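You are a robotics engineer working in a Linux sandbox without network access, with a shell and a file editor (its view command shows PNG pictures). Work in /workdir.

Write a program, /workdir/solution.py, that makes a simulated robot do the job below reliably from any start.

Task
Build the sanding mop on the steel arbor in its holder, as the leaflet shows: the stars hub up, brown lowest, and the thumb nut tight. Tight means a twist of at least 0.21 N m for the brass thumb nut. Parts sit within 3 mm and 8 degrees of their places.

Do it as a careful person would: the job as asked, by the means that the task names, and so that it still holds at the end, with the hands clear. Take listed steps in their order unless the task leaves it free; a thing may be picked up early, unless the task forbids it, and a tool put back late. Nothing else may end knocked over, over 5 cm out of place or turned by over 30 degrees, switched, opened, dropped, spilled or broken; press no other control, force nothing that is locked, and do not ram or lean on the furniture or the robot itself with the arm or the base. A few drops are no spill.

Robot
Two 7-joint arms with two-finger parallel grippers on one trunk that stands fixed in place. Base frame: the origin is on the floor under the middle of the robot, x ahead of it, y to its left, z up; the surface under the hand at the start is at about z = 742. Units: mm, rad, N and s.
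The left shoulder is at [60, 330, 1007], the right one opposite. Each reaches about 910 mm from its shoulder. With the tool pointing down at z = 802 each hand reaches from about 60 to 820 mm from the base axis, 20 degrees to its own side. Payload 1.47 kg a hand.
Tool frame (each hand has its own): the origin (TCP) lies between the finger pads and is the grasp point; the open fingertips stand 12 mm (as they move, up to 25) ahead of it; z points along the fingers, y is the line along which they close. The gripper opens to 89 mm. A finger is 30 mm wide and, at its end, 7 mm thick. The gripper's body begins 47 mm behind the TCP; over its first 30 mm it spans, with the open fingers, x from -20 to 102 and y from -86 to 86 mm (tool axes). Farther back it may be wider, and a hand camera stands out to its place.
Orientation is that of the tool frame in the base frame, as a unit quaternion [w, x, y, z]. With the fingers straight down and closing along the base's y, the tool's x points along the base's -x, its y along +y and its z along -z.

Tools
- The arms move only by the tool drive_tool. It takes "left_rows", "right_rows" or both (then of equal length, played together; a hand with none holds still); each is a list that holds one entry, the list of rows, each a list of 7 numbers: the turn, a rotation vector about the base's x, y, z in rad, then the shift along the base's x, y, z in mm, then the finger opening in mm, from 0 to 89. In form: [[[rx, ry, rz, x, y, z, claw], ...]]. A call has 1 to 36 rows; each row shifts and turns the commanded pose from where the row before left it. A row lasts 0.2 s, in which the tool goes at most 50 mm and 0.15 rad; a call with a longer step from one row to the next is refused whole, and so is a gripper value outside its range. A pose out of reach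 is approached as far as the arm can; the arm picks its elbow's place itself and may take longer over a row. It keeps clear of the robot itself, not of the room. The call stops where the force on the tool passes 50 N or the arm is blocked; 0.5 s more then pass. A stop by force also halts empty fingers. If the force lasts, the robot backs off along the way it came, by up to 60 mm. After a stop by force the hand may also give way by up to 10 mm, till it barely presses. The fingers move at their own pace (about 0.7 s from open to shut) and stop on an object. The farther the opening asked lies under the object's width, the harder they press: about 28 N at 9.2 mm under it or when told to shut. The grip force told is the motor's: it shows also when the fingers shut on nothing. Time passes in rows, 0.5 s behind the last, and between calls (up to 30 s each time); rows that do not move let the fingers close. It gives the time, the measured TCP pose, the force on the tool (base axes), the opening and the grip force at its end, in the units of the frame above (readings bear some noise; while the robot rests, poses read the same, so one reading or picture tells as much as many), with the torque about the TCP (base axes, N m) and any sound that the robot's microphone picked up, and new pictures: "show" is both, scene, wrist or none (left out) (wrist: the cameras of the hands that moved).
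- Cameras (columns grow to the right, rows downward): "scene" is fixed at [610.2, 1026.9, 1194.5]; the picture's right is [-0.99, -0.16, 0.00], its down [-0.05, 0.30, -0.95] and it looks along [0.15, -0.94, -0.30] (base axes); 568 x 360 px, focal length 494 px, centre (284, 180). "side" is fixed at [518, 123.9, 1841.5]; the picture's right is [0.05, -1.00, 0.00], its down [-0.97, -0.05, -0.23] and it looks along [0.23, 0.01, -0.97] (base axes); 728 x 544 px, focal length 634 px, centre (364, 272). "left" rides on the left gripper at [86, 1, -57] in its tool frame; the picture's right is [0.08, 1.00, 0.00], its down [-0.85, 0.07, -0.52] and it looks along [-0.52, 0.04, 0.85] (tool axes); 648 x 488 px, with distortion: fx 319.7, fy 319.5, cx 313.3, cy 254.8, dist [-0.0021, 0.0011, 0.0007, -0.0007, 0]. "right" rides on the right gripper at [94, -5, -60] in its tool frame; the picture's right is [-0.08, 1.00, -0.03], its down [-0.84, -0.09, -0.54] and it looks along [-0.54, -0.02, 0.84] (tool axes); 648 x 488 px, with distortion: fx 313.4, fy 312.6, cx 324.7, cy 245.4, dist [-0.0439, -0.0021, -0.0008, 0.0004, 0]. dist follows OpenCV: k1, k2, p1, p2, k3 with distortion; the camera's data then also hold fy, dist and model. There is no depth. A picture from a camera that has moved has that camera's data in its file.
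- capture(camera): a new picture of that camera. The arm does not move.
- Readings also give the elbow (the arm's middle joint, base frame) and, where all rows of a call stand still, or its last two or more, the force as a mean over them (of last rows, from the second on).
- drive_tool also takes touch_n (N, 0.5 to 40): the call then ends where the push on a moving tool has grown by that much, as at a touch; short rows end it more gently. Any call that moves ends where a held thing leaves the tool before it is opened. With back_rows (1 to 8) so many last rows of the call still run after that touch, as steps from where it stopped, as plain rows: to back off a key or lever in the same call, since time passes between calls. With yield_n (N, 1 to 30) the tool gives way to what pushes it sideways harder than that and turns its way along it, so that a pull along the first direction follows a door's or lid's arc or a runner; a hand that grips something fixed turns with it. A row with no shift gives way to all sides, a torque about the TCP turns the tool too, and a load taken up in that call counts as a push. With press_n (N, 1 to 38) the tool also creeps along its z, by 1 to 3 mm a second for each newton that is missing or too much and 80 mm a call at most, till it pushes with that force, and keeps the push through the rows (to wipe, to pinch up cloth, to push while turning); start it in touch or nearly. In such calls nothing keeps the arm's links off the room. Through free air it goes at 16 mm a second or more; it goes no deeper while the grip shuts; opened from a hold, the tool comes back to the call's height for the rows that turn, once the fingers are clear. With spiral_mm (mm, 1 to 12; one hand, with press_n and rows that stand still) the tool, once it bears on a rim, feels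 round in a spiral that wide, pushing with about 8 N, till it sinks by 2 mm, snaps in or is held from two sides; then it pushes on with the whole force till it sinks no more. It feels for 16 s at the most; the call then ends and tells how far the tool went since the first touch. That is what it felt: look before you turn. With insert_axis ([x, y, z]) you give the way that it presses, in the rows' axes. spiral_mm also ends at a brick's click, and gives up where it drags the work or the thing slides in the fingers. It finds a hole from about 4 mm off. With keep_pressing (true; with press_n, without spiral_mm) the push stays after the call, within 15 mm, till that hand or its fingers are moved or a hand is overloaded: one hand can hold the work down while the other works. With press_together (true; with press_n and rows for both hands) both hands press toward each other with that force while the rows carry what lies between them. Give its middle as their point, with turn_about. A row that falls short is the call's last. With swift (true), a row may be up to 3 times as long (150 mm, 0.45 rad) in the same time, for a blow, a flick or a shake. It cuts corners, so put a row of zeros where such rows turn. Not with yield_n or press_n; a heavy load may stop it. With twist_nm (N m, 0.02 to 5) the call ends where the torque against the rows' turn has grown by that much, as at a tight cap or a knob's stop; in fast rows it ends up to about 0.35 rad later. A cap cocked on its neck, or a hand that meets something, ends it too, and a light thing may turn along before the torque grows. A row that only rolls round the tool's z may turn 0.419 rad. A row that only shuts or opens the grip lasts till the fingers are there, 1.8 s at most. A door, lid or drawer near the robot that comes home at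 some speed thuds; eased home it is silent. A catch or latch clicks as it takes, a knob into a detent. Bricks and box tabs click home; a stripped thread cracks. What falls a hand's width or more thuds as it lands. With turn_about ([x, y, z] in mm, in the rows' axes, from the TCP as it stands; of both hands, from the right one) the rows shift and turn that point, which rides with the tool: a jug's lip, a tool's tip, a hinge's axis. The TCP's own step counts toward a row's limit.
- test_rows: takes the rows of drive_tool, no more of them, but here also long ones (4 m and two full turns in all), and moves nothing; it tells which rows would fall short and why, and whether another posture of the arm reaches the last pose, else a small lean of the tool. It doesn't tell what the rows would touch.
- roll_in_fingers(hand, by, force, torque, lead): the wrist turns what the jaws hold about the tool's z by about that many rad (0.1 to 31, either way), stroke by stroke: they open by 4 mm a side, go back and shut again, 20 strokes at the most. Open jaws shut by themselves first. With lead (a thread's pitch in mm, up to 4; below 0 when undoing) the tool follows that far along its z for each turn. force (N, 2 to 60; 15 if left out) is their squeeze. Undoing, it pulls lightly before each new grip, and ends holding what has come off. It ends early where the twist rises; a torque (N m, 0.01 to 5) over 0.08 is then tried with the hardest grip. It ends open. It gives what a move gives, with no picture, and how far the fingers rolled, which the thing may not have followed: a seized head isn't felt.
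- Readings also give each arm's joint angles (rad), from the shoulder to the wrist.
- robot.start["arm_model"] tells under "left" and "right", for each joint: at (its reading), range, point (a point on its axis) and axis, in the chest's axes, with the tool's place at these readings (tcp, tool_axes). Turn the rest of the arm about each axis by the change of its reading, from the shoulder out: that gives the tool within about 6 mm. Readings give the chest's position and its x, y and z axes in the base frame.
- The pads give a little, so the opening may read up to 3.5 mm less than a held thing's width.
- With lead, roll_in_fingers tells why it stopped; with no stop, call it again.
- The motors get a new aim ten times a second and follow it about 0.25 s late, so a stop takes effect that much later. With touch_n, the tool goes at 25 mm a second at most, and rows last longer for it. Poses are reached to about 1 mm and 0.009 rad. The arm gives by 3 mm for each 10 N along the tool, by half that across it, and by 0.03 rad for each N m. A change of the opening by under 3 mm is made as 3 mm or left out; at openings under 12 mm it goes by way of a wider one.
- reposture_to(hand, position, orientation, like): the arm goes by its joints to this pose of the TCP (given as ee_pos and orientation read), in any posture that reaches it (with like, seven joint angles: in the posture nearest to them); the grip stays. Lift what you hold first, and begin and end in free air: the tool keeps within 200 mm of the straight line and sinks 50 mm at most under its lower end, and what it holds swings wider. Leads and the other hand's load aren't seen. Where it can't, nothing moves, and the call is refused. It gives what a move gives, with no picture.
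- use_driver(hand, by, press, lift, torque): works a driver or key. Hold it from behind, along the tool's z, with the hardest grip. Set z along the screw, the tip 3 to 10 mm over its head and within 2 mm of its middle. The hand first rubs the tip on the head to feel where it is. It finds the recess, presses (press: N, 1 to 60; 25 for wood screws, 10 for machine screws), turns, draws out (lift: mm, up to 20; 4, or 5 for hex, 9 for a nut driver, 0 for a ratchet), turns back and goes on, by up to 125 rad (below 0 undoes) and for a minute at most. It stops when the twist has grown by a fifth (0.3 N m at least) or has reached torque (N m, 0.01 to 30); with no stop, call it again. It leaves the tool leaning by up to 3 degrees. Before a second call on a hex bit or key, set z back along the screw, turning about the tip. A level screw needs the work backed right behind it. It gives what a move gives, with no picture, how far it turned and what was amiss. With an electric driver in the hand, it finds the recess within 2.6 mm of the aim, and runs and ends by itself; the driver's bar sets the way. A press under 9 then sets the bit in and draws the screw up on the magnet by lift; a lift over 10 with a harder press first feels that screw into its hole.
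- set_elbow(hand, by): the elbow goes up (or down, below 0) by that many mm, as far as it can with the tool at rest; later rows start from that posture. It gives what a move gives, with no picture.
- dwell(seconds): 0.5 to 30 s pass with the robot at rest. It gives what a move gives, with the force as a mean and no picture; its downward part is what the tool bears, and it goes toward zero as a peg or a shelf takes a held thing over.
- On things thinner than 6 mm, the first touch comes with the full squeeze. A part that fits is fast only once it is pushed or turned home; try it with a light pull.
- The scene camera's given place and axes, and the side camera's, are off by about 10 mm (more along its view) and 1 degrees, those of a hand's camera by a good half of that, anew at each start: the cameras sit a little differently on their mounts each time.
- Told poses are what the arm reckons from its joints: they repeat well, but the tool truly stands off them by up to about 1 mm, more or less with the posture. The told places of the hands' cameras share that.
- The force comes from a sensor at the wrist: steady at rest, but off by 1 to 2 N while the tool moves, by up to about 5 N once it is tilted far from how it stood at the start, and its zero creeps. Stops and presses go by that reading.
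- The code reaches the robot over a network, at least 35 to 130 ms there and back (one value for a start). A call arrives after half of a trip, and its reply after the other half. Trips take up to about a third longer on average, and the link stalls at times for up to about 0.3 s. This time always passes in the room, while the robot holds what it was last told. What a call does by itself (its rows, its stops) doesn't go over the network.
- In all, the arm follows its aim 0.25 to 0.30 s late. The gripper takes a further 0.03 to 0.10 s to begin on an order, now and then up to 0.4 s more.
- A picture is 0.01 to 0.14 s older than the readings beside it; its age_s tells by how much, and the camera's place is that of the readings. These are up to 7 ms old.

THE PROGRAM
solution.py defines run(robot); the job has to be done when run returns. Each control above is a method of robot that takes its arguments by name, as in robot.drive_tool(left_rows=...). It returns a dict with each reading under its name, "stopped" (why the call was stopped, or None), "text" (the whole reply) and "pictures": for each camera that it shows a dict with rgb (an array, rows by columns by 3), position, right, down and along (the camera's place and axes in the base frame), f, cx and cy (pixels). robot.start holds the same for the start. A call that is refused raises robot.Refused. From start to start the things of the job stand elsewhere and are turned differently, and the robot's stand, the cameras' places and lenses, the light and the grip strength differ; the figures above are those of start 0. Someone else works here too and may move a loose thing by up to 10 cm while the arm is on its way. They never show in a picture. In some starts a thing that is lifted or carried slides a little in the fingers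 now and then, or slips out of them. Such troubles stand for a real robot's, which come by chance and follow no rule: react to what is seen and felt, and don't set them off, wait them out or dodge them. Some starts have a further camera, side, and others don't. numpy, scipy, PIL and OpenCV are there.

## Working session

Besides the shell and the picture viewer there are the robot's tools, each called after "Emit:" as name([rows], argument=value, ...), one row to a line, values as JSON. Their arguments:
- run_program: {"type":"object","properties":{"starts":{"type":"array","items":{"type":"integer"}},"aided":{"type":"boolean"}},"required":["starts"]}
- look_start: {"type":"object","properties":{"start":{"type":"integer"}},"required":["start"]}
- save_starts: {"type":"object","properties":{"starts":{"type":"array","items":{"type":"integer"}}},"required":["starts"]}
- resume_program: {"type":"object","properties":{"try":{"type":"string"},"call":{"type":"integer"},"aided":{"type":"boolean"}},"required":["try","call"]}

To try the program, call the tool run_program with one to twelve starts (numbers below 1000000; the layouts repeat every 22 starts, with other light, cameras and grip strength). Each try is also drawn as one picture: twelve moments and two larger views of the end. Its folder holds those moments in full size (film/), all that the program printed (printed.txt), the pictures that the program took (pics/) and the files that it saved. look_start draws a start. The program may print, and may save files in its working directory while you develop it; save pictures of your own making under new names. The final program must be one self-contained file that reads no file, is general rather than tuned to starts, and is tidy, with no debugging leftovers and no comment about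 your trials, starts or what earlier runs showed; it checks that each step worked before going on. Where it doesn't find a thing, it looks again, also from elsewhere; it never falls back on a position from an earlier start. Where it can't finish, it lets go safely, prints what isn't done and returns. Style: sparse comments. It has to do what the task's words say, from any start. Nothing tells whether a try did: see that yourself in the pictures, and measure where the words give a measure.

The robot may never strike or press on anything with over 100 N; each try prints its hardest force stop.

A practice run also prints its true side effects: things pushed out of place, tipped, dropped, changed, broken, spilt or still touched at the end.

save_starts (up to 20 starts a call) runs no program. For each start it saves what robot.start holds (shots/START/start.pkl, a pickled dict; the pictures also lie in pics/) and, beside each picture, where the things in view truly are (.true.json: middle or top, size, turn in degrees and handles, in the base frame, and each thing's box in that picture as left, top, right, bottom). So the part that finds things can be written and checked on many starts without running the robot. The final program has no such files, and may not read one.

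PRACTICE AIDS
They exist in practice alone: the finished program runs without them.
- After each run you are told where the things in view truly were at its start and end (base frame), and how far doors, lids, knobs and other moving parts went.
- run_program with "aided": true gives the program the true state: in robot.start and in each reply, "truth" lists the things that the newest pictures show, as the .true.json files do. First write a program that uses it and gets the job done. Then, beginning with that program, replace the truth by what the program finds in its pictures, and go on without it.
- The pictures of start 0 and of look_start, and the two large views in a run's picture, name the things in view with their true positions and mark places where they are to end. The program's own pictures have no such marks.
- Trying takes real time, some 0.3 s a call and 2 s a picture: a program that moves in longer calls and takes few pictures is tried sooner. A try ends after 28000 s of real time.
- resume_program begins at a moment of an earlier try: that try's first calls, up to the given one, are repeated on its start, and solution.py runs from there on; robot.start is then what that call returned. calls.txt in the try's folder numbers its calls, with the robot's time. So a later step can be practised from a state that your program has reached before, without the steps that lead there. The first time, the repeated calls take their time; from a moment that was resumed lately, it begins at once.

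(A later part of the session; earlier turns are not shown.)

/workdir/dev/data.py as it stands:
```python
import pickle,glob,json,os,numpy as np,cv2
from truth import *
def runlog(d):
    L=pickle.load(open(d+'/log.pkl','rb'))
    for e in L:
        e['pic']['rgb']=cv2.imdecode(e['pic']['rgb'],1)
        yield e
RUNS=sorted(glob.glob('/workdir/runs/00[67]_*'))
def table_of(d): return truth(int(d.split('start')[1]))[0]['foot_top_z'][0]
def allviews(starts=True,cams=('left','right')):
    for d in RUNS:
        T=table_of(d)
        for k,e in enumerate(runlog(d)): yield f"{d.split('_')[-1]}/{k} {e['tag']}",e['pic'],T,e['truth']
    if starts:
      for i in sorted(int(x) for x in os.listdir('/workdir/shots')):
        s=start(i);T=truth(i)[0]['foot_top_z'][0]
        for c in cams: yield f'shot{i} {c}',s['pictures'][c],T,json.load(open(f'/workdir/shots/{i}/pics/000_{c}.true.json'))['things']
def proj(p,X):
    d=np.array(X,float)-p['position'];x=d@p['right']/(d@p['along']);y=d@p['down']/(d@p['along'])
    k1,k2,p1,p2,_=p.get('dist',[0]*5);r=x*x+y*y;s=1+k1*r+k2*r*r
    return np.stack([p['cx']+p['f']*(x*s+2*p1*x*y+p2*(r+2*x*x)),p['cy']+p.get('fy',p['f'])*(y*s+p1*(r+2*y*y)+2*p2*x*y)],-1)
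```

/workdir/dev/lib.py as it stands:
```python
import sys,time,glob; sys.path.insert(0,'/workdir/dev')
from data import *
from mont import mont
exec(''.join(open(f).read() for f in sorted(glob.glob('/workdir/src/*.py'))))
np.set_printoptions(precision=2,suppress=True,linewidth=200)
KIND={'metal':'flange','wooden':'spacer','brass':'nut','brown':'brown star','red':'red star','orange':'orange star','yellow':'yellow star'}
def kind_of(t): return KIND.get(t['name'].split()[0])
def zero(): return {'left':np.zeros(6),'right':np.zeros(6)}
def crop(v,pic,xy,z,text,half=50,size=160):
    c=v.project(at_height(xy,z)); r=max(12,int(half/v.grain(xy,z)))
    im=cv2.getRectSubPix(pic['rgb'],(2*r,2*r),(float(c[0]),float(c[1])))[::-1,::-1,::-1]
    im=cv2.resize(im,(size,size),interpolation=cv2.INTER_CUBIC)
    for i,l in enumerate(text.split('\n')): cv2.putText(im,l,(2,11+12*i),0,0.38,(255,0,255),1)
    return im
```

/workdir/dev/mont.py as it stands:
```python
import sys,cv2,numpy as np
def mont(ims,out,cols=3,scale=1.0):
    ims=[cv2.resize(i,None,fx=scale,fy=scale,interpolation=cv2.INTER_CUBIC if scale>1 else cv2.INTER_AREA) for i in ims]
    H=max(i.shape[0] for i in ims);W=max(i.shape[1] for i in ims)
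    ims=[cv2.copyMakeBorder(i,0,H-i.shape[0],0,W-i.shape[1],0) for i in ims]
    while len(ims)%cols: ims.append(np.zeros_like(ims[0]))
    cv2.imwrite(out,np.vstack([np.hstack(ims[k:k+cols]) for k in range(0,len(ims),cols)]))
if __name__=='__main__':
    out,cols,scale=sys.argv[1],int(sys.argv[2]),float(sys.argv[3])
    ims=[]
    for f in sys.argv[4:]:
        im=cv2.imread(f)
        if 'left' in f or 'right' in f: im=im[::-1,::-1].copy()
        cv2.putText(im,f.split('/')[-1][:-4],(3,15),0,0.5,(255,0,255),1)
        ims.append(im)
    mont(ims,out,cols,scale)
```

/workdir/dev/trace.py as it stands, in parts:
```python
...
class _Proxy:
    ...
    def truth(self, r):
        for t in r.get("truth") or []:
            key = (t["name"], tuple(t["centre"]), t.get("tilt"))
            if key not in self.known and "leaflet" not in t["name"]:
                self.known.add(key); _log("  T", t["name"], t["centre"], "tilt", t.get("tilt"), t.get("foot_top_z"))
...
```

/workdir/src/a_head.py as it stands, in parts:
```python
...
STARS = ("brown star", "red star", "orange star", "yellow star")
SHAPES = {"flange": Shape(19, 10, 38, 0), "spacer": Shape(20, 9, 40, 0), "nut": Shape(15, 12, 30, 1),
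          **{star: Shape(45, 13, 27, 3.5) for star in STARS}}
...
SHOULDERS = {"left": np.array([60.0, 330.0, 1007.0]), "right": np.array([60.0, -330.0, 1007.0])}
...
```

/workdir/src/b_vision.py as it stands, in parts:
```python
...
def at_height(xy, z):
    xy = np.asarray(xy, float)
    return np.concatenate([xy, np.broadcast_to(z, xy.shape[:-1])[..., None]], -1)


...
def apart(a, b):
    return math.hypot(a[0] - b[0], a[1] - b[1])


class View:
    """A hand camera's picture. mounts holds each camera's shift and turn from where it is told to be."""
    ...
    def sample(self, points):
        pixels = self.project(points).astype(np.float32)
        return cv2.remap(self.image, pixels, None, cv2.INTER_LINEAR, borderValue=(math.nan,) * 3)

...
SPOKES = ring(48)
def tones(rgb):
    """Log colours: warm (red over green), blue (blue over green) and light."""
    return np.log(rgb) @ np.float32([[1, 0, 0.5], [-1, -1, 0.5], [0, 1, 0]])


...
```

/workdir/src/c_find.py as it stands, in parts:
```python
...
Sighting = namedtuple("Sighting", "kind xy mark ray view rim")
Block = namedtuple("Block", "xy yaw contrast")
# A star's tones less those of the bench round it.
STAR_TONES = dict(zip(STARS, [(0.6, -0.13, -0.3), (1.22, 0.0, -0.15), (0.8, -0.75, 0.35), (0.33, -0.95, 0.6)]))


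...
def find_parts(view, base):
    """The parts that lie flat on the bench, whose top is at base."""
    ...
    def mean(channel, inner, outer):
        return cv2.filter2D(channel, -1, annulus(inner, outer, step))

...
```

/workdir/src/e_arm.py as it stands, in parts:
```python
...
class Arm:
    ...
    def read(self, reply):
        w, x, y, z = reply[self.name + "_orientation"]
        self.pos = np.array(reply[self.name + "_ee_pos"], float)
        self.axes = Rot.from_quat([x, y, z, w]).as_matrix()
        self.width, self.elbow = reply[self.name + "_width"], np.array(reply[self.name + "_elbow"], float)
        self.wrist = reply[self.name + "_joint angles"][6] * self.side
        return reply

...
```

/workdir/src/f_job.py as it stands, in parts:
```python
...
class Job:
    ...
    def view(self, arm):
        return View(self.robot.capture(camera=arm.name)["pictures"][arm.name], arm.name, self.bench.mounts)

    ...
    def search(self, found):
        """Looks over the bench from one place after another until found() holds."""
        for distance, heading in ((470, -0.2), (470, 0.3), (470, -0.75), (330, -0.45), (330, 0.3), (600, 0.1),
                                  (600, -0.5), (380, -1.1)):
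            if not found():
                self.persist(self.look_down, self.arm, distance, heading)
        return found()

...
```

View /tmp/m.png

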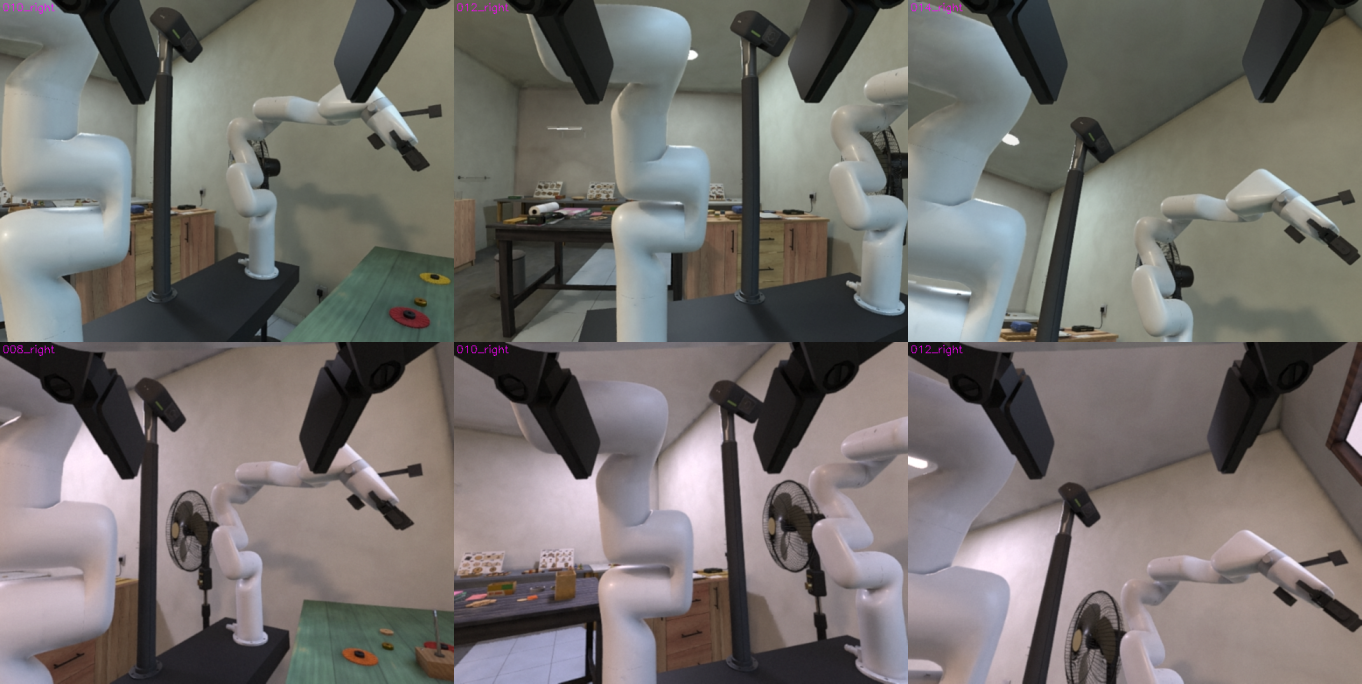

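```bash
cd /workdir && python3 - <<'E'
import sys; sys.path.insert(0,'dev')
from lib import *
for s in (0,22,44,66,88,110,132,154,220000,500016):
    print(s,[(t['name'].split()[0][:3],round(min(apart(t['centre'],SHOULDERS[h]) for h in SHOULDERS))) for t in truth(s)])
print([(t['name'].split()[0][:3],t['centre'][:2]) for t in truth(0)])
print([(t['name'].split()[0][:3],t['centre'][:2]) for t in truth(44)])
E
for s in 1 3 5 6 17 11 16 12 13; do ls runs/012_start$s/pics/*left.png | tail -8 | xargs -n1 basename | tr '\n' ' '; echo; done
```

```text
0 [('bra', 884), ('bro', 820), ('met', 655), ('met', 740), ('ora', 974), ('red', 972), ('woo', 608), ('woo', 631), ('woo', 688), ('yel', 826)]
22 [('bra', 872), ('bro', 812), ('met', 637), ('met', 746), ('ora', 1001), ('red', 986), ('woo', 639), ('woo', 652), ('woo', 725), ('yel', 847)]
44 [('bra', 675), ('bro', 719), ('met', 560), ('met', 783), ('ora', 638), ('red', 535), ('ste', 569), ('woo', 348), ('woo', 416), ('woo', 518), ('yel', 467)]
66 [('bra', 884), ('bro', 820), ('met', 655), ('met', 740), ('ora', 974), ('red', 972), ('woo', 608), ('woo', 631), ('woo', 688), ('yel', 826)]
88 [('bra', 884), ('bro', 820), ('met', 655), ('met', 740), ('ora', 974), ('red', 972), ('woo', 608), ('woo', 631), ('woo', 688), ('yel', 826)]
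110 [('bra', 675), ('bro', 719), ('met', 560), ('met', 783), ('ora', 638), ('red', 535), ('ste', 569), ('woo', 348), ('woo', 416), ('woo', 518), ('yel', 467)]
132 [('bra', 872), ('bro', 812), ('met', 637), ('met', 746), ('ora', 1001), ('red', 986), ('woo', 639), ('woo', 652), ('woo', 725), ('yel', 847)]
154 [('bra', 884), ('bro', 820), ('met', 655), ('met', 740), ('ora', 974), ('red', 972), ('woo', 608), ('woo', 631), ('woo', 688), ('yel', 826)]
220000 [('bra', 675), ('bro', 719), ('met', 560), ('met', 783), ('ora', 638), ('red', 535), ('ste', 569), ('woo', 348), ('woo', 416), ('woo', 518), ('yel', 467)]
500016 [('bra', 884), ('bro', 820), ('met', 655), ('met', 740), ('ora', 974), ('red', 972), ('woo', 608), ('woo', 631), ('woo', 688), ('yel', 826)]
[('bra', [880.0, 1.0]), ('bro', [837.0, -68.0]), ('met', [638.0, -21.0]), ('met', [793.0, -230.0]), ('ora', [1017.0, 147.0]), ('red', [1032.0, 336.0]), ('woo', [652.0, 192.0]), ('woo', [688.0, 273.0]), ('woo', [709.0, 101.0]), ('yel', [882.0, 254.0])]
[('bra', [705.0, 131.0]), ('bro', [723.0, 51.0]), ('met', [549.0, -57.0]), ('met', [807.0, -94.0]), ('ora', [698.0, 331.0]), ('red', [575.0, 475.0]), ('ste', [607.0, 174.0]), ('woo', [377.0, 187.0]), ('woo', [409.0, 104.0]), ('woo', [514.0, 80.0]), ('yel', [527.0, 311.0])]
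148_left.png 150_left.png 153_left.png 157_left.png 160_left.png 162_left.png 164_left.png 166_left.png 
112_left.png 114_left.png 117_left.png 121_left.png 124_left.png 127_left.png 129_left.png 132_left.png 
064_left.png 072_left.png 075_left.png 077_left.png 081_left.png 087_left.png 090_left.png 092_left.png 
080_left.png 083_left.png 086_left.png 092_left.png 095_left.png 097_left.png 102_left.png 105_left.png 
062_left.png 064_left.png 068_left.png 074_left.png 077_left.png 079_left.png 083_left.png 086_left.png 
037_left.png 040_left.png 042_left.png 045_left.png 048_left.png 052_left.png 060_left.png 068_left.png 
061_left.png 063_left.png 067_left.png 073_left.png 076_left.png 078_left.png 081_left.png 083_left.png 
125_left.png 132_left.png 134_left.png 137_left.png 140_left.png 146_left.png 149_left.png 151_left.png 
248_left.png 250_left.png 254_left.png 258_left.png 265_left.png 267_left.png 269_left.png 271_left.png 
```

```bash
cd /workdir && cat > dev/pics.py <<'E'
from lib import *
import re
def pics_of(run,hand='left'):
    out=[]
    for f in sorted(glob.glob(f'{run}/pics/*_{hand}.png')):
        j=json.load(open(f[:-3]+'json')); j['rgb']=cv2.imread(f)[...,::-1].copy(); j['file']=f
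        out.append(j)
    return out
def state_of(run):
    l=[x for x in open(run+'/log.txt') if 'true_cameras' in x][-1]
    top=float(re.search(r'top ([\d.]+)',l)[1]); a=re.findall(r'\[([^\]]*)\]',l)
    m=np.array(a[0].split(),float).reshape(2,6)/[1,1,1,1e3,1e3,1e3]
    return top,dict(zip(SHOULDERS,m)),np.array(a[1].split(),float)
E
cd dev && python3 - <<'E'
from pics import *
ims=[]
for s,xy,z,ns in ((1,(612,192),775,(-8,-2)),(17,(590,323),776,(-5,-3)),(5,(615,175),743,(-3,-1)),(6,(605,491),750,(-4,-3)),(3,(554,373),756,(-2,-1)),(12,(676,246),749,(-2,-1)),(11,(594,72),785,(-7,-6)),(13,(572,299),800,(-4,-3))):
    r=f'/workdir/runs/012_start{s}'; P=pics_of(r); top,m,arb=state_of(r)
    for n in ns:
        v=View(P[n],'left',m); ims.append(crop(v,P[n],np.array(xy,float),z,f'{s} {P[n]["file"][-12:-9]}',85 if s!=13 else 130,260))
mont(ims,'/tmp/m.png',4)
print(P[0].keys())
E
```

```text
dict_keys(['position', 'right', 'down', 'along', 'f', 'cx', 'cy', 'fy', 'dist', 'model', 'age_s', 'rgb', 'file'])
```

View /tmp/m.png

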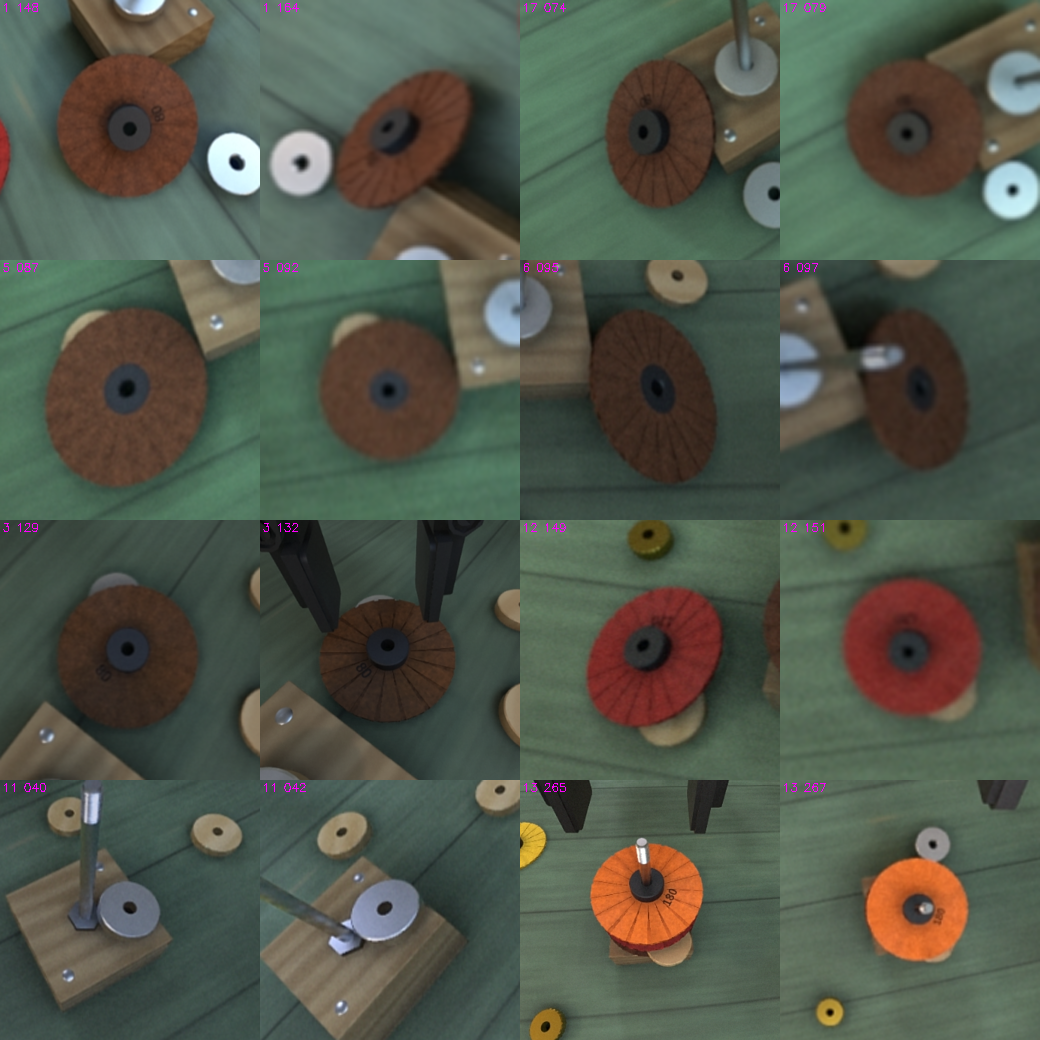

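```bash
cd /workdir && cp -r src /tmp/src_v1 && cat >> src/c_find.py <<'E'


def find_fallen(views, kind, colour, low, high, allowed):
    """How a part lies, at any height or tilt between two corners, by sampling ever closer round the best poses."""
    shape, random = SHAPES[kind], np.random.default_rng(0)

    def frames(poses):
        return Rot.from_rotvec(at_height(poses[:, 3:], 0)).as_matrix().transpose(0, 2, 1)

    def shades(view, poses, axes, radius, up=0):
        points = poses[:, None, :3] + at_height(radius * SPOKES[::2], up) @ axes
        return np.nan_to_num(tones(view.sample(points)) - view.bench)

    def like(shade):
        return 1 / (1 + (((shade - colour) / [0.25, 0.35, 1.2]) ** 2).sum(-1) ** 2)

    def edge(one, other):
        return np.tanh(4 * np.linalg.norm((one - other) * [1, 0.7, 0.5], axis=-1))

    def score(view, poses, axes, blur):
        radii = 2, 0.55 * shape.radius, shape.radius - blur, shape.radius + blur
        core, face, rim, outside = (shades(view, poses, axes, radius) for radius in radii)
        return (like(face) * (0.2 + edge(face, core))).mean(1) * (like(rim) * (0.1 + edge(rim, outside))).mean(1)

    poses = random.uniform([*low, -0.4, -0.4], [*high, 0.4, 0.4], (20000, 5))
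    for spread in np.geomspace(7, 0.3, 14):
        poses = poses[allowed(poses[:, :2]) & (np.linalg.norm(poses[:, 3:], axis=1) < 0.95)]
        axes = frames(poses)
        scores = np.mean([score(view, poses, axes, 1 + 0.4 * spread) for view in views], 0)
        best = poses[np.argsort(-scores)[:round(40 + 25 * spread ** 2)]]
        poses = np.concatenate([best, *random.normal(best, spread * np.array([1, 1, 2, 0.05, 0.05]), (12, *best.shape))])
    best = best.mean(0, keepdims=True)
    find_fallen.score = scores.max()
    up = frames(best)[0, 2]
    flush = kind in STARS and max(like(shades(view, best, frames(best), 11.5, 9.5)).mean() for view in views)
    return Lie(best[0, :3] - up * (shape.foot if kind in STARS else shape.height), up), flush
E
python3 - <<'E'
p='/workdir/src/c_find.py'; s=open(p).read()
s=s.replace('''Block = namedtuple("Block", "xy yaw contrast")
''','''Block = namedtuple("Block", "xy yaw contrast")
# The middle of a part's underside, and the way its axis points.
Lie = namedtuple("Lie", "base up")
''')
open(p,'w').write(s)
E
cat > dev/t_fall.py <<'E'
from pics import *
cases=((1,'brown star',(612,192,775),31,(-8,-7,-5)),(17,'brown star',(590,323,776),33,(-3,-2,-1)),(5,'brown star',(615,175,743),180,(-3,-2,-1)),(6,'brown star',(605,491,750),151,(-3,-2,-1)),(3,'brown star',(554,373,756),9,(-4,-3,-2)),
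 (12,'red star',(676,246,749),12,(-3,-2,-1)),(11,'flange',(594,72,785),5,(-7,-6,-5)),(4,'yellow star',(528,10,760),31,(-4,-3,-2)))
for s,kind,c,tilt,ns in cases:
    r=f'/workdir/runs/012_start{s}'; P=pics_of(r); top,m,arb=state_of(r)
    seen=[x for p in P[1:7] for x in find_parts(View(p,'left',m),top) if x.kind==kind]
    col=np.median([x.rim.inside-x.view.bench for x in seen],0)
    views=[View(P[n],'left',m) for n in ns]
    others=[arb]+([x.xy for x in seen] if kind not in STARS else [])
    t=time.time()
    lie,fl=find_fallen(views,kind,col,at_height(arb-200,top),at_height(arb+[150,200],top+150),lambda xy: np.min([np.linalg.norm(xy-o,axis=1) for o in others],0)>15)
    mid=lie.base+lie.up*SHAPES[kind].height/2 if tilt<90 else lie.base+lie.up*(3.5-6.5)
    print(s,kind,'err',mid-c,'tilt %.0f/%d'%(np.degrees(np.arccos(lie.up[2])),tilt),'flush %.2f score %.2f'%(fl,find_fallen.score),'t %.1f'%(time.time()-t),col)
E
cd dev && python3 t_fall.py
```

```text
1 brown star err [ 1.71  2.67 -4.85] tilt 32/31 flush 0.09 score 0.94 t 2.2 [ 0.66 -0.22 -0.48]
17 brown star err [ 0.56  1.65 -1.85] tilt 34/33 flush 0.18 score 0.72 t 2.1 [ 0.68 -0.04 -0.49]
5 brown star err [-0.94 -0.76 -3.69] tilt 3/180 flush 0.49 score 1.03 t 2.1 [ 0.68 -0.   -0.28]
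6 brown star err [-0.6  -0.91 -3.02] tilt 29/151 flush 0.68 score 0.58 t 2.0 [ 0.55 -0.08 -0.34]
3 brown star err [-1.19 -0.42 -2.4 ] tilt 10/9 flush 0.06 score 0.95 t 2.0 [ 0.52 -0.18 -0.26]
12 red star err [-0.78 -1.23 -4.21] tilt 12/12 flush 0.02 score 1.02 t 2.0 [ 1.12  0.13 -0.29]
11 flange err [-0.45 -1.35 -1.78] tilt 5/5 flush 0.00 score 0.72 t 1.9 [0.11 0.25 0.78]
4 yellow star err [ 0.75  0.94 -0.85] tilt 32/31 flush 0.15 score 0.38 t 2.0 [ 0.27 -0.75  0.49]
```

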